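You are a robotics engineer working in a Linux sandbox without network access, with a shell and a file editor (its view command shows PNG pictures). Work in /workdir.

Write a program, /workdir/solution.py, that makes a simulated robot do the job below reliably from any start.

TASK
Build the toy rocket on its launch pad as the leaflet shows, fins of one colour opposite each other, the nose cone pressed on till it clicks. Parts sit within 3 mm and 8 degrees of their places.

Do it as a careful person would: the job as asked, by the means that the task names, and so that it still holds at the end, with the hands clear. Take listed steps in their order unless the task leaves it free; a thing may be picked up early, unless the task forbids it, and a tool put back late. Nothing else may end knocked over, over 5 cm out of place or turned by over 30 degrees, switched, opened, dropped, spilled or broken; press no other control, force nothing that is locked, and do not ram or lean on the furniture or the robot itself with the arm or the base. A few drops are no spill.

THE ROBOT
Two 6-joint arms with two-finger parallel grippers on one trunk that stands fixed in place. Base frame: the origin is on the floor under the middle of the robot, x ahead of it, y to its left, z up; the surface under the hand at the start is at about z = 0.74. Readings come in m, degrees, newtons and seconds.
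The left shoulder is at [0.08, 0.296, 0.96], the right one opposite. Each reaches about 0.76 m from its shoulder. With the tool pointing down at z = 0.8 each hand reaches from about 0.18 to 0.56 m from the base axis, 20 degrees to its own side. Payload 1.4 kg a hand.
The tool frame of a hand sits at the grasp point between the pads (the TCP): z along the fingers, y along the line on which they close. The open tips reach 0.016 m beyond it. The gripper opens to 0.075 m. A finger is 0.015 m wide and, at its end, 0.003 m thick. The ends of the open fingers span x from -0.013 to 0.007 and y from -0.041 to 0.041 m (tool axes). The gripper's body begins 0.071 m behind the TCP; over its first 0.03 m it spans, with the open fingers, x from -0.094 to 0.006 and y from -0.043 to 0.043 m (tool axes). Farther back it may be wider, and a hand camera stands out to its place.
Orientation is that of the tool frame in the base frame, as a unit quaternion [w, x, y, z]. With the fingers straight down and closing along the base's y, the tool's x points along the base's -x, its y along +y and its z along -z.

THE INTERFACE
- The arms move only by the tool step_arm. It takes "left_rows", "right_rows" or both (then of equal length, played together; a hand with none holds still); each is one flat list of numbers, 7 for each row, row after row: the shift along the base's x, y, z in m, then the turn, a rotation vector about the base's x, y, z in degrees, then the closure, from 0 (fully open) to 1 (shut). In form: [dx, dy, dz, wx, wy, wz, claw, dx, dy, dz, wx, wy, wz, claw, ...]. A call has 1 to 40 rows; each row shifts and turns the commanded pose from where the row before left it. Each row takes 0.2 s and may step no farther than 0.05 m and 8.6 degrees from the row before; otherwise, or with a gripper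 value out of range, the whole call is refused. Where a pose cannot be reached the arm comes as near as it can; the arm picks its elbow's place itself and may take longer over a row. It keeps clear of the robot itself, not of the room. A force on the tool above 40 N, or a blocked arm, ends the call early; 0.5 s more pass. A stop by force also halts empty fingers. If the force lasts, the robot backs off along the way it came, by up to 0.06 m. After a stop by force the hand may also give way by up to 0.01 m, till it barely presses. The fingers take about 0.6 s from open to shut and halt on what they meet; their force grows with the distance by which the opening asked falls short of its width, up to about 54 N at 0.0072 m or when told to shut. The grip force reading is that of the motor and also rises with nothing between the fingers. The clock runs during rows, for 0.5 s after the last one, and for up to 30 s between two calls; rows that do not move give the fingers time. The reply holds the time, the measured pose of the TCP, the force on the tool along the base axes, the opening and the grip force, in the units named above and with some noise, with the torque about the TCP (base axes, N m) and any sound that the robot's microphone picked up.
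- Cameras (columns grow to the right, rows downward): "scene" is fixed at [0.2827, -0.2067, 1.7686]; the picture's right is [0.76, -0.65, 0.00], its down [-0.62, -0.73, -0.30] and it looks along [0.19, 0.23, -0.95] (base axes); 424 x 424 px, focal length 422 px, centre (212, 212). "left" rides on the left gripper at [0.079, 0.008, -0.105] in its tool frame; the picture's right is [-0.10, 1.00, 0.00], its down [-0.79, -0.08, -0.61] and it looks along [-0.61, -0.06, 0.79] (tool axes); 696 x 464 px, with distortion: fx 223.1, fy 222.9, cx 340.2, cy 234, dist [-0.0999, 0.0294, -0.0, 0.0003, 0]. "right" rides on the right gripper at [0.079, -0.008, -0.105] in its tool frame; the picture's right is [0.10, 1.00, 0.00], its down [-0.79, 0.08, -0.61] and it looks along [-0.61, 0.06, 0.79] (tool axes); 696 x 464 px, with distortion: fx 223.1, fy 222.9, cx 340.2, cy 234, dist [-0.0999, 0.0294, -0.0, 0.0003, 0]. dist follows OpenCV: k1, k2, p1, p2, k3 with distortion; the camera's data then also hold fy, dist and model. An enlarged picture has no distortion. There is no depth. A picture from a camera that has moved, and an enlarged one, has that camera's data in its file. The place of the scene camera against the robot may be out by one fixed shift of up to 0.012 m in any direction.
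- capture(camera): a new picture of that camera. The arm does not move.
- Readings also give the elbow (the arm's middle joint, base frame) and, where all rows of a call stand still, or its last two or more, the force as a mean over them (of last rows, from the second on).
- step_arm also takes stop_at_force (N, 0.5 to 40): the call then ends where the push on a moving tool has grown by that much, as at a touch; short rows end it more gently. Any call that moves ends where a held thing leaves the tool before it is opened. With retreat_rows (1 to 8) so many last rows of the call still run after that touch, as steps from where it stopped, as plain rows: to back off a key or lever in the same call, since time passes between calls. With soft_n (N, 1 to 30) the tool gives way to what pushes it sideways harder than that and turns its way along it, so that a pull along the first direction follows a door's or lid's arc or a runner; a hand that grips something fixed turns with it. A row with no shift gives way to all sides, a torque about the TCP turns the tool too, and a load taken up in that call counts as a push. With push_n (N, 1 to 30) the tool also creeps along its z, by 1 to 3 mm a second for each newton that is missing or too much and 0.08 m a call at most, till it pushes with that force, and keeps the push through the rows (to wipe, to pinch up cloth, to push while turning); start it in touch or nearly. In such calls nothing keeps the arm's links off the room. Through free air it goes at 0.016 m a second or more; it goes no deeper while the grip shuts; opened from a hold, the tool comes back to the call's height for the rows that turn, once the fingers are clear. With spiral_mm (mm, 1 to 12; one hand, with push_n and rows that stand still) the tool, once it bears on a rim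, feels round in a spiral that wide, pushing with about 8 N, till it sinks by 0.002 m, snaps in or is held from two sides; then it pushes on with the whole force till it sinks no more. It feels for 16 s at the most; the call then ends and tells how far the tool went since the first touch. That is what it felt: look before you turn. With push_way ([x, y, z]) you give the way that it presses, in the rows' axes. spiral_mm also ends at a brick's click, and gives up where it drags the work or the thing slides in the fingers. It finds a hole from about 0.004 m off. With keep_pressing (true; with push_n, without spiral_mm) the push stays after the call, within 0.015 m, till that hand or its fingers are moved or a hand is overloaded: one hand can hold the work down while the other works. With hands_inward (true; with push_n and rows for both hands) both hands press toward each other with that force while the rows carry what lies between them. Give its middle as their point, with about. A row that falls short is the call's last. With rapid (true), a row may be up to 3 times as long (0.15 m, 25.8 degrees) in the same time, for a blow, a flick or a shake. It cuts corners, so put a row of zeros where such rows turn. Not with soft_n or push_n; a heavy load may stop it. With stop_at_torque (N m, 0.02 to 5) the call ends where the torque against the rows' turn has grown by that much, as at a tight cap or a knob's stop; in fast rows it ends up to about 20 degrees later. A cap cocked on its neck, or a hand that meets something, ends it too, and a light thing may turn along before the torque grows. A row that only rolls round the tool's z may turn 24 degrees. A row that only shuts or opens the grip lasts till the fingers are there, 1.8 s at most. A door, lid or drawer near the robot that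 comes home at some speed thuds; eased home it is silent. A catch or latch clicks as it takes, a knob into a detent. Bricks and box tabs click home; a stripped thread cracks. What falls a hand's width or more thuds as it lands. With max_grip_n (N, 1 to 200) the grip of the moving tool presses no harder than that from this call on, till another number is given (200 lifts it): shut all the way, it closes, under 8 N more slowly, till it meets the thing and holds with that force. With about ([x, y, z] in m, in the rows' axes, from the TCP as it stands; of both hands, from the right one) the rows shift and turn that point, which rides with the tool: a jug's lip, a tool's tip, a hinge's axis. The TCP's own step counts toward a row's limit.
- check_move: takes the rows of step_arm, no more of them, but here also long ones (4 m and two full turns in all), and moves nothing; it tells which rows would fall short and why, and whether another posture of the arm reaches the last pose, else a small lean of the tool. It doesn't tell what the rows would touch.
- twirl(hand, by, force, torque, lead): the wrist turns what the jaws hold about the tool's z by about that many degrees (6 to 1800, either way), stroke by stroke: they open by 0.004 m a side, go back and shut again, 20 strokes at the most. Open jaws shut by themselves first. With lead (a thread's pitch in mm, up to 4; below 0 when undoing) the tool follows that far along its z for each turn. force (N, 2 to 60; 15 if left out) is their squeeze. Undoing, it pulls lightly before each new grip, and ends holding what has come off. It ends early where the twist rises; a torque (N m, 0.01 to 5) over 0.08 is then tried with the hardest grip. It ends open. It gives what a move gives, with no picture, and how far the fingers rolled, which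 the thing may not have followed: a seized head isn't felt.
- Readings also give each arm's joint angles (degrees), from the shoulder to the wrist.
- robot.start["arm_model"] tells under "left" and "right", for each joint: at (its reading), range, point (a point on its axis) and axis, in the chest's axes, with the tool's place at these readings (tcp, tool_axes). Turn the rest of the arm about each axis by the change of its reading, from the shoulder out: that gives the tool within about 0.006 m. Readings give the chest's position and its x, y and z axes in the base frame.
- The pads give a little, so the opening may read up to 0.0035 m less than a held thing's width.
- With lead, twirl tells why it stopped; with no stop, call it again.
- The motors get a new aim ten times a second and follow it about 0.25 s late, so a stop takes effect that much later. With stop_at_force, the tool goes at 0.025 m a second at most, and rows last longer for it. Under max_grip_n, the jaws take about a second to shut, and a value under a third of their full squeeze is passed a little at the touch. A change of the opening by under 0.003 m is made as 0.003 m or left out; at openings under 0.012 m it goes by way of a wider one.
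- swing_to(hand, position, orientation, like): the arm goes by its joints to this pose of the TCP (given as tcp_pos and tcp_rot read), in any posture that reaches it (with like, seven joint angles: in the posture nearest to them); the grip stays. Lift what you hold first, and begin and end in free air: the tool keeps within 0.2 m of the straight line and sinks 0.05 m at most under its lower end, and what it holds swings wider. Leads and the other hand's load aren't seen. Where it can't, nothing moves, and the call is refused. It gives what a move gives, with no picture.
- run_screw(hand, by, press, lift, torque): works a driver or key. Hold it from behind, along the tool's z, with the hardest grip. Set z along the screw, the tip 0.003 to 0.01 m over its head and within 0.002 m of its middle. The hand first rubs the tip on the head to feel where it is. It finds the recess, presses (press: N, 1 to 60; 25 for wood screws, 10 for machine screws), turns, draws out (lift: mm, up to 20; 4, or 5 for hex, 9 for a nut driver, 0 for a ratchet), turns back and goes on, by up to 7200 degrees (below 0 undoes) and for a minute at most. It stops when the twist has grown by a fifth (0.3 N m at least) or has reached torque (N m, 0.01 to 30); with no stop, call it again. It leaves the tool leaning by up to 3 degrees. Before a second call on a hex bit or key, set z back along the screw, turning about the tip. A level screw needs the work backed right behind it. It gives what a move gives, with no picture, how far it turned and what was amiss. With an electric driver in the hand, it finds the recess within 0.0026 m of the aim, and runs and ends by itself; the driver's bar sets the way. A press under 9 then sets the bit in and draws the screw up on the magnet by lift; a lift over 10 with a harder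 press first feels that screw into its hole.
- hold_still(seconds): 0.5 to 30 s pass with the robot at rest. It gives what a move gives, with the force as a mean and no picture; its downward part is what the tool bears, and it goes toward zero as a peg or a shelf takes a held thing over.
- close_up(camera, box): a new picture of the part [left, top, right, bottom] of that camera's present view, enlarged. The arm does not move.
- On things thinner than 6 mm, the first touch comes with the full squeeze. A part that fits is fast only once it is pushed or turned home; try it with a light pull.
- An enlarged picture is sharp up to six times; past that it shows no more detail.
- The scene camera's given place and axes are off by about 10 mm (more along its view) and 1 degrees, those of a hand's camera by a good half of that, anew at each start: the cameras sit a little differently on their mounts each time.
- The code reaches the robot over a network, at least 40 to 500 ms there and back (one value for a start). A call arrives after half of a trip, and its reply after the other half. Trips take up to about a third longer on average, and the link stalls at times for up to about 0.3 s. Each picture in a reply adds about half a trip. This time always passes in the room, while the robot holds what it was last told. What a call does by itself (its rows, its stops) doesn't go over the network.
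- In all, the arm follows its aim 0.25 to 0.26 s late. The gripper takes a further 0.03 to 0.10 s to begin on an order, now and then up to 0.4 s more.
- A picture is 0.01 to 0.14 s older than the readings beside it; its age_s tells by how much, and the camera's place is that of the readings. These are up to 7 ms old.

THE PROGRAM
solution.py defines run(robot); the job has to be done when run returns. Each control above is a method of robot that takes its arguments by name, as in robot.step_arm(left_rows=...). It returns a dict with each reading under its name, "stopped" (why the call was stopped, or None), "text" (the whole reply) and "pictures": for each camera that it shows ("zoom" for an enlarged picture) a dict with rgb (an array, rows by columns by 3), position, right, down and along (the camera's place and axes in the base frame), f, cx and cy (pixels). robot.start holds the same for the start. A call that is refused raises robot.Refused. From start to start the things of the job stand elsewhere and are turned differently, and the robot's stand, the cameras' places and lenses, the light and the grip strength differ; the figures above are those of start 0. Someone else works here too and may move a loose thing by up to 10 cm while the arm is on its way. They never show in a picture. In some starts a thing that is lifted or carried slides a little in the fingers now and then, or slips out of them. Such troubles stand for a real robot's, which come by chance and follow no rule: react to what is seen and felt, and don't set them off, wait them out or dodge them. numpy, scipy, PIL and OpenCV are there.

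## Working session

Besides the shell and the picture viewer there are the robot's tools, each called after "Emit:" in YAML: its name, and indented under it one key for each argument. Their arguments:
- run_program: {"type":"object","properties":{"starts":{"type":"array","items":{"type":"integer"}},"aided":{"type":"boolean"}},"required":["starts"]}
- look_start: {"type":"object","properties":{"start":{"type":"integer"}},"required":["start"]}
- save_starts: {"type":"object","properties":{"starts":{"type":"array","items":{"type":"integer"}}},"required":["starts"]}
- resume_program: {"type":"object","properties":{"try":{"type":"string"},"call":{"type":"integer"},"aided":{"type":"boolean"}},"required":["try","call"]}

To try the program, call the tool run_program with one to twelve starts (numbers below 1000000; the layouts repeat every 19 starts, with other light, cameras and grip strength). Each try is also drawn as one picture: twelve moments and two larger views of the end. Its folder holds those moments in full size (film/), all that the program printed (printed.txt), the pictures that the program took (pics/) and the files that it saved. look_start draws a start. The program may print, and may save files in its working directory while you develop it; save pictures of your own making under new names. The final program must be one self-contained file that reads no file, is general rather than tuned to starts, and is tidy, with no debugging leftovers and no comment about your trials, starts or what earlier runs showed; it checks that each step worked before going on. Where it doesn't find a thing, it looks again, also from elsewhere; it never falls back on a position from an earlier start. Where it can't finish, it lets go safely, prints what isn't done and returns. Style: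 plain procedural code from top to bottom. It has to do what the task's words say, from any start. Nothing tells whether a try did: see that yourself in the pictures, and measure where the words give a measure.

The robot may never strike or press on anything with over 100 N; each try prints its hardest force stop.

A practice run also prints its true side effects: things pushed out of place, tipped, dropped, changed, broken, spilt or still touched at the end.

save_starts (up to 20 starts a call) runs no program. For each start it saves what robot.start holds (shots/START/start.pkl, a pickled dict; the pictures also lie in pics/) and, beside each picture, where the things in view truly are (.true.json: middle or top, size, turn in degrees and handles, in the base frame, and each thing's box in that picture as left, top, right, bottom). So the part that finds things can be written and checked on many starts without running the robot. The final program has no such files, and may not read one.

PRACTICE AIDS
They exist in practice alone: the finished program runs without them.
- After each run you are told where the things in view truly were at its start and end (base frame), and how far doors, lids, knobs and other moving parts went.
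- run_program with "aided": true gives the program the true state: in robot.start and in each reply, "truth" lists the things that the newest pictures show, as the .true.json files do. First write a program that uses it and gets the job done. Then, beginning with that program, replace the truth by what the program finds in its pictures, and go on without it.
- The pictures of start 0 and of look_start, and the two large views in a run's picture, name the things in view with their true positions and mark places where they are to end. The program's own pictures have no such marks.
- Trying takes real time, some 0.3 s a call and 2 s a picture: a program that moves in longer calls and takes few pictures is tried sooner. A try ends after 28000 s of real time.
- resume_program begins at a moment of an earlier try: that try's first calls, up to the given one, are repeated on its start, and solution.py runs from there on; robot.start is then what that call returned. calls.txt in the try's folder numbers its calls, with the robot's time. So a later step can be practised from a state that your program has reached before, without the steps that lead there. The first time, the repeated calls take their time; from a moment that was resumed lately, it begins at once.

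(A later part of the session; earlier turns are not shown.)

```bash
cd /workdir/dev && cat p4_look.py p5_survey.py
```

```text
from p3_room import *


# ---------------------------------------------------------------- pictures and calibration

def camera_of(arm, q):
    return tool_pose(arm, q) @ pose(turn(arm["errors"][9:]), arm["errors"][6:9]) @ arm["mount"]


def photograph(arm, point=None, extent=0.14):
    """An enlarged picture of so many metres round the point; without a point, the whole view."""
    lens = arm["lens"]
    full = np.array(lens["rgb"].shape[1::-1])
    middle, half = full / 2, full / 2
    if point is not None:
        p = apply(inv(camera_of(arm, arm["q"])), point)
        xy = p[:2] / max(p[2], 0.02)
        bulge = np.polyval([lens["dist"][1], lens["dist"][0], 1], min(xy @ xy, 3))
        half = half / np.clip(full[1] * size(p) / extent / lens["f"], 1, 6)
        middle = np.clip([lens["cx"], lens["cy"]] + lens["f"] * xy * bulge, half, full - half)
    box = [int(round(x)) for x in (*(middle - half), *(middle + half))]
    picture = arm["robot"].close_up(camera=arm["side"], box=box)["pictures"]["zoom"]
    arm["q"] = past_backlash(arm, solve_chain(arm, camera_pose(picture) @ inv(arm["told_mount"]), arm["q"]))
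    return dict(rgb=cv2.GaussianBlur(picture["rgb"].astype(np.float32), (0, 0), 0.8), maps={}, f=picture["f"],
                c=np.array([picture["cx"], picture["cy"]]) - 0.5, arm=arm, q=arm["q"], T=camera_of(arm, arm["q"]))


def find_fingers(arm):
    """Learns from the fingers in its picture how the camera sits on the hand."""
    view = photograph(arm, apply(tool_pose(arm), [0.005, 0, 0.008]), 0.095)
    view["rgb"] *= 40 / max(np.percentile(view["rgb"].max(2), 10), 5)
    view["T"] = arm["told_mount"]
    way = view["T"][:3, 2]
    guesses = [pose(p=way * depth) for depth in np.linspace(-0.021, 0.021, 11)]
    T, score = locate(view, fingers_shape(arm["width"]), guesses, 0.0119, (0.004, 0.15))
    note("fingers", arm["side"], score, T[:3, 3] * 1e3, turn_vector(T[:3, :3]) / DEG)  # DEV
    if score > arm.get("mount_score", 0.4):
        arm["mount"], arm["mount_score"] = inv(T) @ arm["told_mount"], score
    return score > 0.6


def sighting_terms(room, shape, sighting):
    """Where one sighting puts the thing, how that changes with the calibration, and how sure it is."""
    arm, q, seen = sighting
    camera = camera_of(arm, q)
    T = camera @ seen
    centre = apply(T, shape["middle"])
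    tool, J, _ = chain(arm, q + arm["errors"][:6])
    R, zero = tool[:3, :3], np.zeros((3, 3))
    J = np.hstack([J, np.block([[R, zero], [zero, R]])])
    J[:3] += np.cross(J[3:].T, centre - tool[:3, 3]).T
    rates = np.zeros((6, 25))
    first = 12 * (arm is room["arms"][1])
    rates[:, first:first + 12] = J
    way = centre - camera[:3, 3]
    place = 0.0007 ** 2 * np.eye(3) + 0.01 ** 2 * np.outer(way, way)
    slant = (shape["wobble"] * DEG) ** 2 * (np.eye(3) + 1e6 * shape["round"] * np.outer(T[:3, 2], T[:3, 2]))
    return T, rates, np.linalg.inv(np.block([[place, zero], [zero, slant]]))


def carry_along(room):
    """Parts that are mounted go where the part under them goes."""
    for thing in room["things"].values():
        if thing["on"] and not thing["sightings"]:
            thing["T"] = room["things"][thing["on"][0]]["T"] @ thing["on"][1]


def calibrate(room):
    """Sets the errors of both arms' joints and cameras, and the board's height, so that all
    sightings of one thing agree and standing things stand level on the board."""
    arms = room["arms"]
    spread = np.array(([2.5 * DEG] * 6 + [0.0005] * 3 + [0.6 * DEG] * 3) * 2 + [0.008])
    for _ in range(4):
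        x = np.r_[arms[0]["errors"], arms[1]["errors"], room["floor"] - BOARD]
        H, pull = np.diag(spread ** -2), -x / spread ** 2
        for shape, raised, sightings in room["series"]:
            terms = [sighting_terms(room, shape, s) for s in sightings]
            last = terms[-1][0]
            if tilt(last) < 12 and shape["stands"]:
                level = pose(turn_onto(last[:3, 2], UP) @ last[:3, :3], [*last[:2, 3], room["floor"] + raised])
                rates = np.zeros((6, 25))
                rates[2, 24] = 1
                terms.append((level, rates, np.diag([0, 0, 0.0005 ** -2, (0.15 * DEG) ** -2, (0.15 * DEG) ** -2, 0])))
            offsets = np.array([np.r_[apply(T, shape["middle"]), np.cross(last[:3, 2], T[:3, 2]) if shape["round"]
                                      else gap(last, T)[3:]] for T, _, _ in terms])
            rates, trust = (np.array([term[k] for term in terms]) for k in (1, 2))
            offsets -= offsets[len(sightings) - 1]
            sure = trust
            for _ in range(3):
                mean = np.linalg.solve(sure.sum(0), np.einsum("nij,nj->i", sure, offsets))
                miss = np.einsum("ni,nij,nj->n", offsets - mean, trust, offsets - mean)
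                sure = trust / (1 + miss / room["leeway"])[:, None, None]
            rates = rates - np.linalg.solve(sure.sum(0), (sure @ rates).sum(0))
            H += np.einsum("nia,nij,njb->ab", rates, sure, rates, optimize=True)
            pull -= np.einsum("nia,nij,nj->a", rates, sure, offsets - mean)
        x += np.linalg.solve(H, pull)
        arms[0]["errors"], arms[1]["errors"], room["floor"] = x[:12], x[12:24], BOARD + x[24]
    for thing in room["things"].values():
        if thing["sightings"]:
            arm, q, seen = thing["sightings"][-1]
            thing["T"] = camera_of(arm, q) @ seen
    carry_along(room)


def nearest_alike(shape, T, other):
    """Of the poses that look like T, the one that is turned most like the other."""
    angle = heading(T[:3, :3].T @ turn_onto(other[:3, 2], T[:3, 2]) @ other[:3, 0])
    return T @ pose(rz(angle - (wrapped(angle, 360 / shape["folds"]) if shape["folds"] else 0)))


def record(room, thing, view, T):
    """Takes note that the view shows the thing at this pose."""
    shape = thing["shape"]
    if thing["sightings"]:
        T = nearest_alike(shape, T, thing["T"])
        way = gap(thing["T"], T)
        if size(way[:3]) > room["stray"] or (not shape["round"] and size(way[3:]) > 15 * DEG):
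            note("moved", way[:3] * 1e3, way[3:] / DEG)  # DEV
            thing["sightings"] = []
    if not thing["sightings"]:
        room["series"].append((shape, thing["raised"], thing["sightings"]))
    thing["sightings"].append((view["arm"], view["q"], inv(view["T"]) @ T))
    calibrate(room)
    view["T"] = camera_of(view["arm"], view["q"])


def hiders_of(room, name):
    """The shapes that may hide parts of the named thing."""
    thing = room["things"][name]
    hiders = [(fingers_shape(round(arm["width"], 3)), tool_pose(arm)) for arm in room["arms"]]
    if thing["T"] is not None:
        hiders += [(other["shape"], other["T"]) for other in room["things"].values()
                   if other is not thing and other["T"] is not None and size(other["T"][:3, 3] - thing["T"][:3, 3]) < 0.13]
    return hiders


def middle_of(thing):
    return apply(thing["T"], thing["shape"]["middle"])


def foot_of(shape, T):
    return apply(T, shape["skin"])[:, 2].min()


def sight(room, view, name, guess, limit=0.012):
    """Where the view shows the named thing, near the guess, and how well."""
    shape, hiders, fits = room["things"][name]["shape"], hiders_of(room, name), []
    for angle in (0, 45, 15, -15, 30, -30) if shape["folds"] == 4 else (0,):
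        T, _ = locate(view, shape, [guess @ pose(rz(angle))], limit, (limit, 3), hiders)
        fits.append(fit([view], shape, T, (limit, 3), hiders=hiders))
        if fits[-1][1] > 0.8:
            break
    T, score = max(fits, key=lambda f: f[1])
    T = nearest_alike(shape, T, guess)
    shown(view, shape, T, score, hiders)  # DEV
    note("  sight", name, view["arm"]["side"], np.array([f[1] for f in fits]), gap(guess, T) / [MM, MM, MM, DEG, DEG, DEG])  # DEV
    return T, score


def spot(room, arm, name, limit=0.012):
    """Looks for the thing where it is thought to be, from where the arm is."""
    thing = room["things"][name]
    view = photograph(arm, middle_of(thing), 2.2 * (thing["shape"]["reach"] + limit))
    T, score = sight(room, view, name, thing["T"], limit)
    if score > GOOD:
        record(room, thing, view, T)
    return score > GOOD


def resting_poses(room, shape, view, uv):
    """The ways in which the shape may rest with its coloured mark at this pixel."""
    for slant, yaws in shape["rests"]:
        for yaw in yaws:
            T = pose(rz(yaw) @ slant)
            mark = apply(T, shape["mark"])
            yield shifted(T, on_level(view, uv, room["floor"] + mark[2] - foot_of(shape, T)) - mark)


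def blobs(room, view, paint):
    """The middle pixels of the patches of this paint that may be parts on the table, nearest first."""
    mask = cv2.dilate((paint_share(view["rgb"], paint) > 0.5).astype(np.uint8), np.ones((5, 5)))
    _, _, boxes, middles = cv2.connectedComponentsWithStats(mask)
    patches = []
    for box, uv in zip(boxes[1:], middles[1:]):
        point = on_level(view, uv, room["floor"] + 0.025)
        width = max(box[2:4] - 4) * apply(inv(view["T"]), point)[2] / view["f"]
        if 0.018 < width < 0.22 and box[4] > 60 and 0.17 < point[0] < 0.72 and abs(point[1]) < 0.65:
            patches.append((point[0], uv))
    return [uv for _, uv in sorted(patches, key=lambda patch: patch[0])]


def on_level(view, uv, height):
    eye, way = view["T"][:3, 3], ray(view, uv)
    return eye + way * (height - eye[2]) / min(way[2], -1e-3)


def covers(view, thing, uv):
    outline_ = cv2.convexHull(project(view, apply(thing["T"], thing["shape"]["skin"])).astype(np.float32))
    return cv2.pointPolygonTest(outline_, (float(uv[0]), float(uv[1])), True) > -4


def search(room, arm, names):
    """Looks over the arm's whole view for the named things. Gives those that it hasn't found."""
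    wide, things, missing = photograph(arm), room["things"], list(names)
    room["wide"].append(wide)
    for paint in dict.fromkeys(things[name]["shape"]["sign"] for name in names):
        patches, zooms = blobs(room, wide, paint), 0
        while patches and zooms < 4:
            wanted = [name for name in missing if things[name]["shape"]["sign"] == paint]
            if not wanted:
                break
            wide["T"] = camera_of(arm, wide["q"])
            known = {name: thing for name, thing in things.items() if thing["T"] is not None}
            uv = patches.pop(np.argmin([sum(covers(wide, thing, uv) * (-1 if name in wanted else 1)
                                            for name, thing in known.items()) for uv in patches]))
            if any(covers(wide, known[name], uv) for name in names if name not in missing):
                continue
            point = on_level(wide, uv, room["floor"] + 0.025)
            view, fits = photograph(arm, point, 0.035 + 2.2 * max(things[name]["shape"]["reach"] for name in wanted)), []
            zooms += 1
            for name in wanted:
                shape = things[name]["shape"]
                guesses = resting_poses(room, shape, view, project(view, point))
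                T, score = locate(view, shape, guesses, 0.04, (0.03, 5), hiders_of(room, name)[:2], keep=4)
                shown(view, shape, T, score)  # DEV
                note("search", name, arm["side"], point, score, T[:3, 3], tilt(T), foot_of(shape, T))  # DEV
                if score > GOOD and abs(foot_of(shape, T) - room["floor"]) < room["stray"] + 0.01:
                    fits.append((score, name, T))
            if fits:
                _, name, T = max(fits, key=lambda f: f[0])
                record(room, things[name], view, T)
                missing.remove(name)
    return missing


def viewing_pose(arm, point, yaw, lean, distance, above=22):
    """The tool's pose from which its camera sees the point, so many degrees above the picture's middle."""
    R = hand_turn(yaw, lean)
    way = R @ arm["mount"][:3, :3] @ rx(above) @ UP
    return pose(R, point - distance * way - R @ arm["mount"][:3, 3])


def look_from(room, arm, point, yaw, lean, distance):
    """Takes the camera to look at the point, from as near to this heading, lean and distance as it can."""
    options = [(abs(dy) / 15 + abs(dl) / 10 + dd / 0.03, viewing_pose(arm, point, yaw + dy, lean + dl, distance + dd))
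               for dy in (0, -12, 12, -25, 25, -45, 45) for dl in (0, -8, 8, -16, 16, -28) for dd in (0, 0.02, 0.04, 0.07, 0.11)]
    for cost, T in sorted(options, key=lambda option: option[0]):
        q = posture(arm, T)
        if q is not None and clearance(room, arm, q, load=load_of(room, arm)) > 0.02:
            note("look from", arm["side"], cost)  # DEV
            return travel(room, arm, T)
    raise Trouble("no place to look from")
from p4_look import *


# ---------------------------------------------------------------- finding the parts

def new_thing(shape, T=None):
    """on: the part that it is mounted on and its pose there; raised: its height over the board."""
    return dict(shape=shape, T=T, sightings=[], on=None, raised=0.0)


def new_room(robot):
    shapes = dict(hub=hub_shape(), holder=holder_shape(), pad=pad_shape(), tube=tube_shape(), cone=cone_shape())
    return dict(arms=[new_arm(robot, "left"), new_arm(robot, "right")], floor=BOARD, far=0.62, series=[], wide=[],
                stray=0.07, leeway=400, things={name: new_thing(shape) for name, shape in shapes.items()})


def lookouts(arm):
    """Poses from which the hand's camera looks over the table."""
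    s = side_of(arm)
    places = [(0.27, 0.17, 1.03, -25, 20), (0.27, 0.36, 1.02, 5, 26), (0.33, 0.16, 0.98, -75, 14), (0.36, 0.12, 1.0, -5, 30),
              (0.24, 0.22, 0.96, -30, 0), (0.4, 0.3, 1.02, -60, 35), (0.3, 0.42, 1.0, 40, 20)]
    return [pose(hand_turn(s * yaw, lean), [x, s * y, z]) for x, y, z, yaw, lean in places]


def survey(room):
    """Finds all parts. Seeing them from several places also calibrates the arms."""
    things = room["things"]
    for arm in sorted(room["arms"], key=lambda arm: -side_of(arm) * tool_pose(arm)[1, 3]):
        travel(room, arm, home_pose(arm))
    for arm in room["arms"]:
        for count, place in enumerate(lookouts(arm)):
            own = ["hub", "holder", "pad"] + ["tube", "cone"] * (arm["side"] == "left")
            wanted = [name for name, thing in things.items() if thing["T"] is None and (name in own) or count < 3 and name in own]
            if not wanted:
                break
            travel(room, arm, place)
            if arm.get("mount_score", 0) < 0.65:
                find_fingers(arm)
            search(room, arm, wanted)
        travel(room, arm, home_pose(arm))
    room["stray"], room["leeway"] = 0.02, 20
    calibrate(room)
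    room["board"] = board_outline(room)
    room["far"] = 0.02 + max(room["board"][:, 0].max(), *(apply(t["T"], t["shape"]["skin"])[:, 0].max() for t in loose_things(room)))
    versus(room)  # DEV
    note("board", room["board"].min(0), room["board"].max(0))  # DEV


def board_outline(room):
    """The corners of the green board."""
    grid = np.stack(np.meshgrid(np.arange(0.1, 0.75, 0.004), np.arange(-0.6, 0.6, 0.004), [room["floor"]]), -1)[:, :, 0]
    votes = 0
    for view in room["wide"]:
        view["T"] = camera_of(view["arm"], view["q"])
        uv = project(view, grid).astype(np.float32)
        votes = votes + cv2.remap(paint_share(view["rgb"], "green").astype(np.float32), uv[..., 0], uv[..., 1], cv2.INTER_LINEAR)
    green = cv2.morphologyEx((votes > 1.2).astype(np.uint8), cv2.MORPH_OPEN, np.ones((5, 5)))
    _, labels, boxes, _ = cv2.connectedComponentsWithStats(green)
    points = grid[labels == 1 + boxes[1:, 4].argmax()][:, :2]
    return cv2.boxPoints(cv2.minAreaRect(points.astype(np.float32)))


def find_fins(room):
    """Looks which fin stands how in each place of the holder."""
    arm, holder = room["arms"][1], room["things"]["holder"]
    shapes = {paint: fin_shape(paint) for paint in ("yellow", "blue")}
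    look_from(room, arm, middle_of(holder) + 0.015 * UP, 45, 10, 0.22)
    view = photograph(arm, middle_of(holder) + 0.015 * UP, 0.15)
    T, score = locate(view, holder["shape"], [holder["T"]], 0.02, (0.01, 2))
    note("holder", score)  # DEV
    slots = [[T @ pose(p=[0, y * MM, 4 * MM]) @ pose(rz(yaw)) @ pose(p=[-22 * MM, 0, 0]) for yaw in (0, 180)] for y in (54, 18, -18, -54)]
    for k, slot in enumerate(slots):
        hiders = [(holder["shape"], T)] + [(shapes["blue"], other[1]) for other in slots if other is not slot]
        fits = [(*locate(view, shape, slot, 0.008, (0.004, 2), hiders), paint) for paint, shape in shapes.items()]
        place, score, paint = max(fits, key=lambda f: f[1])
        note("fin", k, paint, [f[1] for f in fits], (inv(T) @ place)[:3, 3] * 1e3, turn_vector((inv(T) @ place)[:3, :3]) / DEG)  # DEV
        if score > GOOD:
            count = 1 + sum(name.startswith(paint) for name in room["things"])
            room["things"]["%s fin %d" % (paint, count)] = new_thing(shapes[paint], place)
    holder["T"], holder["sightings"] = T, []
```

```bash
cd /workdir/dev && cat p6_grip.py p7_fit.py x7.py dbg.py b.sh build.py
```

```text
from p5_survey import *


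# ---------------------------------------------------------------- taking and putting down

def backed(T, distance):
    return T @ pose(p=[0, 0, -distance])


def strain(room, arm, goal, opening, name, load=None, but=()):
    """How unfit a pose is: infinite if out of reach, and growing as the room round the arm gets tight."""
    q = posture(arm, goal)
    if q is None:
        return np.inf
    floor = foot_of(room["things"][name]["shape"], room["things"][name]["T"]) if load is None else room["floor"]
    free = clearance(room, arm, q, opening, load, [name, *but], min(floor, room["floor"]) - 0.01)
    return 2 * ramp(joint_room(arm, q), 15, 3) + max(0, 0.02 - free) / 0.005 + 20 * (free < 0.003)


def plan_grip(room, name, grips, opening, targets=lambda arm, grip: [None], but=()):
    """Of the grips (cost, arm, tool in the thing's axes), the best one for both taking the thing and
    bringing it to one of its targets."""
    thing, best = room["things"][name], (np.inf,)
    for cost, arm, grip in sorted(grips, key=lambda g: g[0]):
        for back in (0, 0.025, 0.06):
            if cost < best[0]:
                cost += strain(room, arm, backed(thing["T"] @ grip, back), opening, name, but=but) / (1 + (back > 0))
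        for extra, target in targets(arm, grip) if cost < best[0] else ():
            if cost + extra < best[0]:
                total = cost + extra + (0 if target is None else sum(
                    strain(room, arm, shifted(target @ grip, up * UP), opening, name, but=["pad", "hub", "tube"][:3 * (name != "pad")]) / 2
                    for up in (0, 0.025)))
                best = min(best, (total, arm, grip, target), key=lambda b: b[0])
    note("plan", name, best[0], *([best[1]["side"], (thing["T"] @ best[2])[:3, 2]] if len(best) > 1 else []))  # DEV
    return best


def other_arm(room, arm):
    return next(other for other in room["arms"] if other is not arm)


def go_home(room, arm):
    if size(gap(tool_pose(arm), home_pose(arm))[:3]) > 0.03:
        travel(room, arm, home_pose(arm))


def close_on(room, arm, name, grip, opening, force=30):
    """Brings the open fingers round the thing and shuts them."""
    thing = room["things"][name]
    go_home(room, other_arm(room, arm))
    set_jaws(arm, opening)
    travel(room, arm, backed(thing["T"] @ grip, 0.06))
    for back in (0.022, 0):
        before = thing["T"]
        if not spot(room, arm, name):
            raise Trouble("the %s is not where it was" % name)
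        thing["T"] = nearest_alike(thing["shape"], thing["T"], before)
        settle(arm, backed(thing["T"] @ grip, back), 0.002 if back else 0.0012)
    note("at grip", name, gap(tool_pose(arm), thing["T"] @ grip)[:3] * 1e3)  # DEV
    relax(arm)
    set_jaws(arm, 0, force)
    note("width", arm["width"] * 1e3, arm["reply"][arm["side"] + "_finger_force"])  # DEV
    arm["holds"], arm["grip"], thing["sightings"] = name, inv(tool_pose(arm)) @ thing["T"], []


def held_pose(arm):
    return tool_pose(arm) @ arm["grip"]


def centred(arm, shape, T):
    """The pose nearest to T at which the thing is midway between the fingers and square to them."""
    across, middle = tool_pose(arm)[:3, 1], apply(T, shape["middle"])
    axis = T[:3, 1 if shape["folds"] == 1 else 2]
    along = across * (axis @ across)
    T = turned(T, turn_onto(axis, along if shape["folds"] == 1 else axis - along), middle)
    return shifted(T, across * ((tool_pose(arm)[:3, 3] - middle) @ across))


def see_held(room, arm, limit=0.008):
    """Looks how the held thing sits in the fingers."""
    thing = room["things"][arm["holds"]]
    thing["T"] = centred(arm, thing["shape"], held_pose(arm))
    view = photograph(arm, middle_of(thing), 2.2 * (thing["shape"]["reach"] + limit))
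    T, score = sight(room, view, arm["holds"], thing["T"], limit)
    if score > 0.4:
        thing["T"], arm["grip"] = T, inv(tool_pose(arm)) @ T
    return score > 0.4


def carry_to(arm, T):
    return T @ inv(arm["grip"])


def let_go(room, arm, opening):
    name, thing = arm["holds"], room["things"][arm["holds"]]
    arm["lift"] = 0.0
    relax(arm)
    thing["T"], arm["holds"] = held_pose(arm), None
    carry_along(room)
    set_jaws(arm, opening)
    glide(arm, backed(tool_pose(arm), 0.05), free=False)


def upright(point, yaw=0):
    return pose(rz(yaw), point)


def top_grips(room, name, height, leans, offset=(0, 0, 0)):
    """Grips across a round, standing thing from above."""
    T = room["things"][name]["T"]
    level = turn_onto(T[:3, 2], UP) @ T[:3, :3]
    return [(abs(aside) / 30 + abs(lean - leans[0]) / 20, arm,
             pose(level.T @ hand_turn(bearing(arm, T[:3, 3]) + aside, lean), [0, 0, height]) @ pose(p=offset))
            for arm in room["arms"] for aside in (0, -20, 20, -40, 40, -65, 65, -90, 90) for lean in leans]


def spun_targets(point, step=15, first=0):
    """For a thing that may stand at this point in several turns: those that suit the arm best."""
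    def targets(arm, grip):
        options = []
        for yaw in np.arange(first, first + 360, step):
            R = rz(yaw) @ grip[:3, :3]
            aside = wrapped(heading(R[:, 1]) - 90 - bearing(arm, point))
            options.append((abs(aside) / 40, upright(point, yaw)))
        return sorted(options, key=lambda option: option[0])[:max(2, 240 // step)]
    return targets


def free_place(room, name, radius, near, wish=0.05):
    """A place on the board for the named thing, near the given one and clear of the others."""
    best, others = (np.inf,), loose_things(room, [name])
    for x in np.arange(0.28, 0.5, 0.01):
        for y in np.arange(-0.2, 0.3, 0.01):
            cost = size(np.array([x, y]) - near)
            if cost < best[0]:
                ball = np.array([[x, y, room["floor"] + z, radius] for z in (0.002, 0.02, 0.04)])
                gaps = np.array([distance_to(thing, ball) for thing in others])
                inside = cv2.pointPolygonTest(room["board"], (x, y), True) - radius
                cost += 1.5 * np.sum((wish - gaps).clip(0)) + 10 * np.sum((0.015 - gaps).clip(0)) + 5 * max(0, 0.003 - inside)
                best = min(best, (cost, x, y))
    note("free place", name, np.array(best))  # DEV
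    return np.array([best[1], best[2], room["floor"]])


def move_pad(room):
    pad = room["things"]["pad"]
    site = free_place(room, "pad", 0.056, (0.39, 0.04))
    _, arm, grip, target = plan_grip(room, "pad", top_grips(room, "pad", 0.062, (30, 20, 40, 50)), 0.05, spun_targets(site))
    close_on(room, arm, "pad", grip, 0.05, 200)
    arm["lift"] = 3.5
    glide(arm, shifted(tool_pose(arm), [0, 0, 0.03]), free=False)
    see_held(room, arm)
    travel(room, arm, carry_to(arm, shifted(target, 0.025 * UP)))
    see_held(room, arm)
    note("over site", gap(tool_pose(arm) @ arm["grip"], target) / [MM, MM, MM, DEG, DEG, DEG])  # DEV
    glide(arm, carry_to(arm, shifted(target, -0.004 * UP)), 0.005, free=False)
    note("on site", gap(tool_pose(arm) @ arm["grip"], target) / [MM, MM, MM, DEG, DEG, DEG])  # DEV
    let_go(room, arm, 0.05)
    spot(room, arm, "pad")
from p6_grip import *


# ---------------------------------------------------------------- fitting one part to another

PAD_TOP, POST_TOP = 0.0142, 0.085  # over the pad's foot
FLANGE_TOP, RAIL_TOP, SPIGOT_TOP = 0.0035, 0.0497, 0.0655  # over the hub's foot


def sight_joint(room, arm, base, height, extent, helper=None):
    """Sees the held part and the part that it goes on in the same pictures, so that their offset is exact."""
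    thing, seat, views = room["things"][arm["holds"]], room["things"][base], []
    shape, seat["sightings"] = thing["shape"], []
    for eye in filter(None, (helper, arm)):
        thing["T"] = held_pose(arm)
        view = photograph(eye, apply(seat["T"], height * UP), extent)
        T, score = sight(room, view, base, seat["T"])
        if score < GOOD:
            raise Trouble("the %s can't be seen" % base)
        record(room, seat, view, T)
        views.append((view, inv(seat["T"]) @ view["T"]))
    for view, relative in views:
        view["T"] = seat["T"] @ relative
    views, hiders = [view for view, _ in views], hiders_of(room, arm["holds"])
    T, _ = locate(views[0], shape, [centred(arm, shape, held_pose(arm))], 0.011, (0.004, 2), hiders)
    T, score = fit(views, shape, centred(arm, shape, T), (0.003, 1), (6, 5, 4, 3, 3), hiders, lenient=True)
    for view in views: shown(view, shape, T, score, hiders)  # DEV
    T = nearest_alike(shape, T, held_pose(arm))
    note("  part", score, gap(held_pose(arm), T) / [MM, MM, MM, DEG, DEG, DEG], (inv(tool_pose(arm)) @ T)[:3, 3] * 1e3)  # DEV
    thing["T"], arm["grip"] = T, inv(tool_pose(arm)) @ T


def offset_from(arm, T):
    """Where the held thing is, in the axes of this pose."""
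    return (inv(T) @ held_pose(arm))[:3, 3]


def off(arm, T):  # DEV
    return np.r_[offset_from(arm, T) * 1e3, turn_vector((inv(T) @ held_pose(arm))[:3, :3]) / DEG].round(2)  # DEV


def rate_of(arm, joint, T):
    """How the held thing moves, in the axes of this pose, for each radian of the joint."""
    there = tool_pose(arm, arm["q"] + 0.01 * np.eye(6)[joint]) @ arm["grip"]
    return ((inv(T) @ there)[:3, 3] - offset_from(arm, T)) / 0.01


def trim_sideways(arm, mouth, aside):
    """Rolls the wrist, which moves the held thing sideways more finely than any other joint can."""
    wanted = arm["q"][5] + (aside - offset_from(arm, mouth)[1]) / rate_of(arm, 5, mouth)[1]
    for count in range(6):
        if abs(arm["q"][5] - wanted) < 0.25 * DEG:
            break
        arm["slack"][int(wanted > arm["q"][5]), 5] += 0.5 * (wanted - arm["q"][5]) * (count > 0)
        follow(arm, [np.r_[arm["q"][:5], wanted]], free=False)
    note("trim", count, "left", (arm["q"][5] - wanted) / DEG)  # DEV


def feel_in(arm, mouth, nudge=3):
    """Lowers the held thing on the mouth by the shoulder alone. While it bears there, the wrist
    slides it forward, so that it catches the opening's far side and sinks in."""
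    height, rate, aims = offset_from(arm, mouth)[2], rate_of(arm, 1, mouth)[2], []
    for step in range(13):
        depth = np.interp(step, [0, 3, 8, 12], [0.001 - height, 0.002, 0.004, 0.008])
        aim = arm["q"] + arm["slack"].mean(0) + pushing(arm, arm["q"], UP * arm["lift"])
        aim[1] += np.ptp(arm["slack"][:, 1]) / 2 - (height + depth) / rate
        aim[3] -= np.interp(step, [3, 8, 11], [0, nudge, 0]) * DEG
        aims.append(aim)
    q = arm["q"]  # DEV
    play(arm, aims + aims[-1:] * 3)
    note("felt", (arm["q"] - q) / DEG, arm["reply"][arm["side"] + "_ft_force"])  # DEV
    relax(arm)


def slot_way(room):
    return bearing(room["arms"][1], room["things"]["pad"]["T"][:3, 3]) + 180


def mount_hub(room):
    hub, pad = room["things"]["hub"], room["things"]["pad"]
    grips = [(abs(wrapped(heading(hub["T"][:3, 0]) + yaw - bearing(arm, hub["T"][:3, 3]))) / 50 + abs(lean - 25) / 20, arm,
              pose(hand_turn(yaw, lean), [0, 0, 0.04])) for arm in room["arms"] for yaw in (0, 90, 180, 270) for lean in (25, 15, 35, 5)]
    top = apply(pad["T"], POST_TOP * UP)
    _, arm, grip, target = plan_grip(room, "hub", grips, 0.07, spun_targets(top, 90, slot_way(room)))
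    close_on(room, arm, "hub", grip, 0.07)
    glide(arm, shifted(tool_pose(arm), [0, 0, 0.04]), free=False)
    see_held(room, arm)
    yaw = heading(target[:3, 0])
    travel(room, arm, carry_to(arm, shifted(target, 0.02 * UP)))
    sight_joint(room, arm, "pad", 0.07, 0.19)
    top = apply(pad["T"], POST_TOP * UP)
    settle(arm, carry_to(arm, upright(top + 0.004 * UP, yaw)), 0.001)
    for depth in (0.01, 0.03, 0.072):
        goal = upright(top - depth * UP, yaw)
        glide(arm, carry_to(arm, goal), 0.005, free=False)
        note("hub down", depth, off(arm, goal), arm["reply"][arm["side"] + "_ft_force"])  # DEV
    let_go(room, arm, 0.07)
    hub["raised"] = PAD_TOP
    spot(room, arm, "hub")
    note("hub on pad", (inv(pad["T"]) @ hub["T"])[:3, 3] * 1e3)  # DEV


def slot_pose(slot, height):
    """A fin's pose in the hub's axes, in this slot."""
    return pose(rz(90 * slot)) @ pose(p=[0.01645, 0, height])


def present_slot(room, slot):
    """Turns the hub on the post till this slot faces the right arm."""
    hub = room["things"]["hub"]
    angle = wrapped(slot_way(room) - heading(hub["T"][:3, 0]) - 90 * slot)
    if abs(angle) < 10:
        return
    centre, best = hub["T"][:3, 3], (np.inf,)
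    level = turn_onto(hub["T"][:3, 2], UP) @ hub["T"][:3, :3]
    for arm in room["arms"]:
        for sweep in (angle, angle - 360 * np.sign(angle)):
            for aside in (0, -20, 20):
                first = bearing(arm, centre) + aside - sweep / 2
                grip = pose(level.T @ hand_turn(first, 0), [0, 0, SPIGOT_TOP + 0.003])
                cost = abs(sweep) / 90 + abs(aside) / 40 + (arm is room["arms"][0]) + sum(
                    strain(room, arm, turned(hub["T"] @ grip, rz(share * sweep), centre), 0.045, "hub", but=mounted(room)) for share in (0, 0.5, 1))
                best = min(best, (cost, arm, grip, sweep), key=lambda b: b[0])
    cost, arm, grip, sweep = best
    note("turn hub", cost, arm["side"], sweep)  # DEV
    close_on(room, arm, "hub", grip, 0.045, 20)
    start, centre, path = shifted(tool_pose(arm), 0.001 * UP), apply(hub["T"], SPIGOT_TOP * UP), [arm["q"]]
    for share in eased(int(abs(sweep) / 5) + 3):
        path.append(joints_for(arm, turned(start, rz(share * sweep), centre), path[-1]))
    follow(arm, path[1:], free=False)
    let_go(room, arm, 0.045)
    spot(room, arm, "hub")
    note("turned; off by", wrapped(slot_way(room) - heading(hub["T"][:3, 0]) - 90 * slot))  # DEV


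def mounted(room):
    return ["pad"] + [name for name, thing in room["things"].items() if thing["on"]]


def mount_fin(room, name, slot):
    helper, arm = room["arms"]
    hub, fin = room["things"]["hub"], room["things"][name]
    present_slot(room, slot)
    close_on(room, arm, name, pose(hand_turn(180, 35), [0.025, 0, 0.03]), 0.022)
    glide(arm, shifted(tool_pose(arm), [0, 0, 0.03]), 0.006, free=False)
    see_held(room, arm)
    entry = slot_pose(slot, RAIL_TOP)
    travel(room, arm, carry_to(arm, hub["T"] @ entry @ pose(ry(-4), [0.008, 0, 0.014])))
    set_jaws(helper, 0.02)
    look_from(room, helper, (hub["T"] @ entry)[:3, 3], slot_way(room) + 90, 45, 0.24)
    sight_joint(room, arm, "hub", 0.045, 0.115, helper)
    note("first seen", off(arm, hub["T"] @ entry))  # DEV
    for aside in (0, 0, 0.4, -0.4, 0, 0.8, -0.8, 0):
        for _ in range(4):
            settle(arm, carry_to(arm, hub["T"] @ entry @ pose(ry(-4), [0, 0, 0.003])), 0.001, 3)
            relax(arm)
            sight_joint(room, arm, "hub", 0.045, 0.115, helper)
            x, y, z = offset_from(arm, hub["T"] @ entry) / MM
            note("hover", off(arm, hub["T"] @ entry))  # DEV
            if abs(y) < 2 and 0.8 < z < 5 and -0.3 < x + 0.35 * z < 2.2:
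                break
        trim_sideways(arm, hub["T"] @ entry, aside * MM)
        feel_in(arm, hub["T"] @ entry)
        sight_joint(room, arm, "hub", 0.045, 0.115, helper)
        note("DOWN", name, aside, off(arm, hub["T"] @ entry), arm["reply"]["right_ft_force"])  # DEV
        if offset_from(arm, hub["T"] @ entry)[2] < -0.001:
            break
        glide(arm, shifted(tool_pose(arm), 0.009 * UP), free=False)
    else:
        raise Trouble("the %s won't go into its slot" % name)
    for height in (RAIL_TOP - 0.012, FLANGE_TOP - 0.001):
        glide(arm, carry_to(arm, hub["T"] @ slot_pose(slot, height)), 0.004, free=False)
        note("slide", off(arm, hub["T"] @ slot_pose(slot, height)), arm["reply"]["right_ft_force"])  # DEV
    sight_joint(room, arm, "hub", 0.035, 0.115, helper)
    note("HOME", off(arm, hub["T"] @ slot_pose(slot, FLANGE_TOP)))  # DEV
    let_go(room, arm, 0.022)
    fin["on"] = ("hub", slot_pose(slot, FLANGE_TOP))
    spot(room, helper, "hub")
def run(robot):
    room=restore(robot,'014_start0/ck_hub.pkl')
    first=round(wrapped(slot_way(room)-heading(room['things']['hub']['T'][:3,0]))/90)
    for k,(name,slot) in enumerate((('yellow fin 1',0),('yellow fin 2',2),('blue fin 1',1),('blue fin 2',3))):
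        mount_fin(room,name,first+slot);checkpoint(room,'fin%d'%(k+1))
    versus(room)
import pickle, time, os, traceback
np.set_printoptions(precision=3,suppress=True,linewidth=220)
DBG=dict(n=0,calls=0,truth={},t0=time.time(),views=[],room=None,clock=0)
def note(*a):
    with open('out.txt','a') as f: f.write('[%d|%d] '%(DBG['calls'],DBG['n'])+' '.join(('%.3g'%x if isinstance(x,float) else str(np.round(x,3 if np.abs(x).max()<1.2 else 1)) if isinstance(x,np.ndarray) and x.size else str(x)) for x in a)+'\n')
class Spy:
    Refused=None
    def __init__(s,r):
        s.r=r;s.start=r.start;s.Refused=r.Refused;s.take(r.start)
    def take(s,r):
        for t in r.get('truth') or []:
            DBG['truth'].setdefault(t['name'],[]).append((DBG['calls'],t))
    def __getattr__(s,k):
        def f(**kw):
            r=getattr(s.r,k)(**kw);DBG['calls']+=1;s.take(r)
            extra=[l for l in r['text'].split('\n') if not l.startswith(('left_','right_','clock','chest')) and 'times; it has' not in l and 'joints allow' not in l and 'head pan' not in l]
            if extra or r.get('stopped'):note('  >>',k,{a:b for a,b in kw.items() if 'rows' not in a},r.get('stopped'),extra)
            if k=='close_up':DBG['pic']=r['pictures']['zoom']
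            return r
        return f
def _draw(v,m,T,img,hiders=(),col=None):
    e=seen_edges(v,m,T,hiders)
    if len(e['points']):
        uv,n=in_picture(v,e,T)
        for (x,y),p,r in zip(uv.clip(-99,999),e['paints'],e['rim']): cv2.circle(img,(int(x*16),int(y*16)),14,col or ((255,255,255) if p else (255,0,255) if r else (0,255,255)),-1,cv2.LINE_AA,4)
_photograph=photograph
def photograph(arm,*a,**k):
    v=_photograph(arm,*a,**k);DBG['n']+=1;v['n']=DBG['n'];v['raw']=DBG['pic']['rgb'];v['drawn']=v['raw'].copy()
    os.makedirs('v',exist_ok=True);cv2.imwrite('v/%03d.jpg'%v['n'],v['raw'][...,::-1],[1,92])
    DBG['views'].append(dict(n=v['n'],call=DBG['calls'],side=arm['side'],f=v['f'],c=v['c'],T=v['T'],q=v['q'],tool=tool_pose(arm),width=arm['width'],fits=[]))
    return v
def shown(v,shape,T,score,hiders=()):
    _draw(v,shape,T,v['drawn'],hiders);v['k']=v.get('k',0)+1
    cv2.putText(v['drawn'],'%d %s %.2f'%(v['n'],shape['sign'],score),(5,24*v['k']),0,.75,(255,255,0),2)
    cv2.imwrite('v/%03d.jpg'%v['n'],v['drawn'][...,::-1],[1,92])
    DBG['views'][v['n']-1]['fits'].append((shape['sign'],shape['reach'],v['T'].copy(),T,score))
_play=play
def play(arm,aims,**k):
    r=_play(arm,aims,**k);h=arm['side']
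    DBG.setdefault('plays',[]).append(dict(call=DBG['calls'],side=h,aim=arm['aim'].copy(),q=arm['q'].copy(),w=np.r_[r.get(h+'_mean force',r[h+'_ft_force']),r[h+'_wrist_torque']],J=chain(arm,arm['q'])[1],holds=arm['holds'],clock=r['clock']))
    return r
NAMES={'pad':'launch pad','hub':'fin hub','tube':'rocket body tube','cone':'nose cone','holder':'fin holder'}
def versus(room):
    for n,t in room['things'].items():
        if t['T'] is None: note('   ',n,'not found');continue
        L=DBG['truth'].get(NAMES.get(n,n.split()[0]+' rocket fin'))
        c=middle_of(t)
        if not L: note('   ',n,c,tilt(t['T']));continue
        tr=min((x for k,x in L if k==L[-1][0]),key=lambda x:size(c-x['centre']))
        note('   ',n,c,'err',(c-tr['centre'])*1e3,'tilt',tilt(t['T']),tr['tilt'],'yaw',heading(t['T'][:3,0]),tr['yaw'],'n',len(t['sightings']))
    for a in room['arms']:note('   ',a['side'],a['errors'][:6]/DEG,a['errors'][6:9]*1e3,a['errors'][9:]/DEG,'slack',a['slack'].ravel()/DEG)
    note('    floor',room['floor']*1e3-700,'far',room['far'],'cpu',time.process_time())
def checkpoint(room,tag):
    r=dict(room);r['wide']=[];robot=room['arms'][0]['robot']
    keep=[(a['reply'],a['lens']) for a in room['arms']]
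    for a in room['arms']:
        a['robot']=None;a['reply']={k:v for k,v in a['reply'].items() if k!='pictures'}
    pickle.dump((r,DBG['calls'],DBG['n']),open('ck_%s.pkl'%tag,'wb'))
    for a in room['arms']:a['robot']=robot
    note('CHECKPOINT',tag,DBG['calls'])
def restore(robot,path):
    room,DBG['calls'],DBG['n0']=pickle.load(open('/workdir/runs/'+path,'rb'))
    for a in room['arms']:a['robot']=robot
    return room
_run=run
def run(robot):
    try:_run(Spy(robot))
    except Exception:note(traceback.format_exc());print(traceback.format_exc()[-600:])
    pickle.dump(dict(views=DBG['views'],truth=DBG['truth'],plays=DBG.get('plays')),open('dbg.pkl','wb'));note('END',time.time()-DBG['t0'],time.process_time())
cd /workdir/dev && python3 build.py p0_base.py p1_vision.py p2_arm.py p3_room.py p4_look.py p5_survey.py "$@" dbg.py && python3 -c "
import sys;sys.path.insert(0,'/workdir');import solution" && rm -rf /workdir/__pycache__
import sys,re
final='--final' in sys.argv
out=[]
for f in [a for a in sys.argv[1:] if not a.startswith('--')]:
    s=open('/workdir/dev/'+f).read()
    s=re.sub(r'^from (p\d_\w+|dbg) import \*\n','',s,flags=re.M)
    if final: s=''.join(l for l in s.splitlines(True) if not l.rstrip().endswith('# DEV'))
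    out.append(s.strip('\n')+'\n')
open('/workdir/solution.py','w').write('\n\n'.join(out))
```

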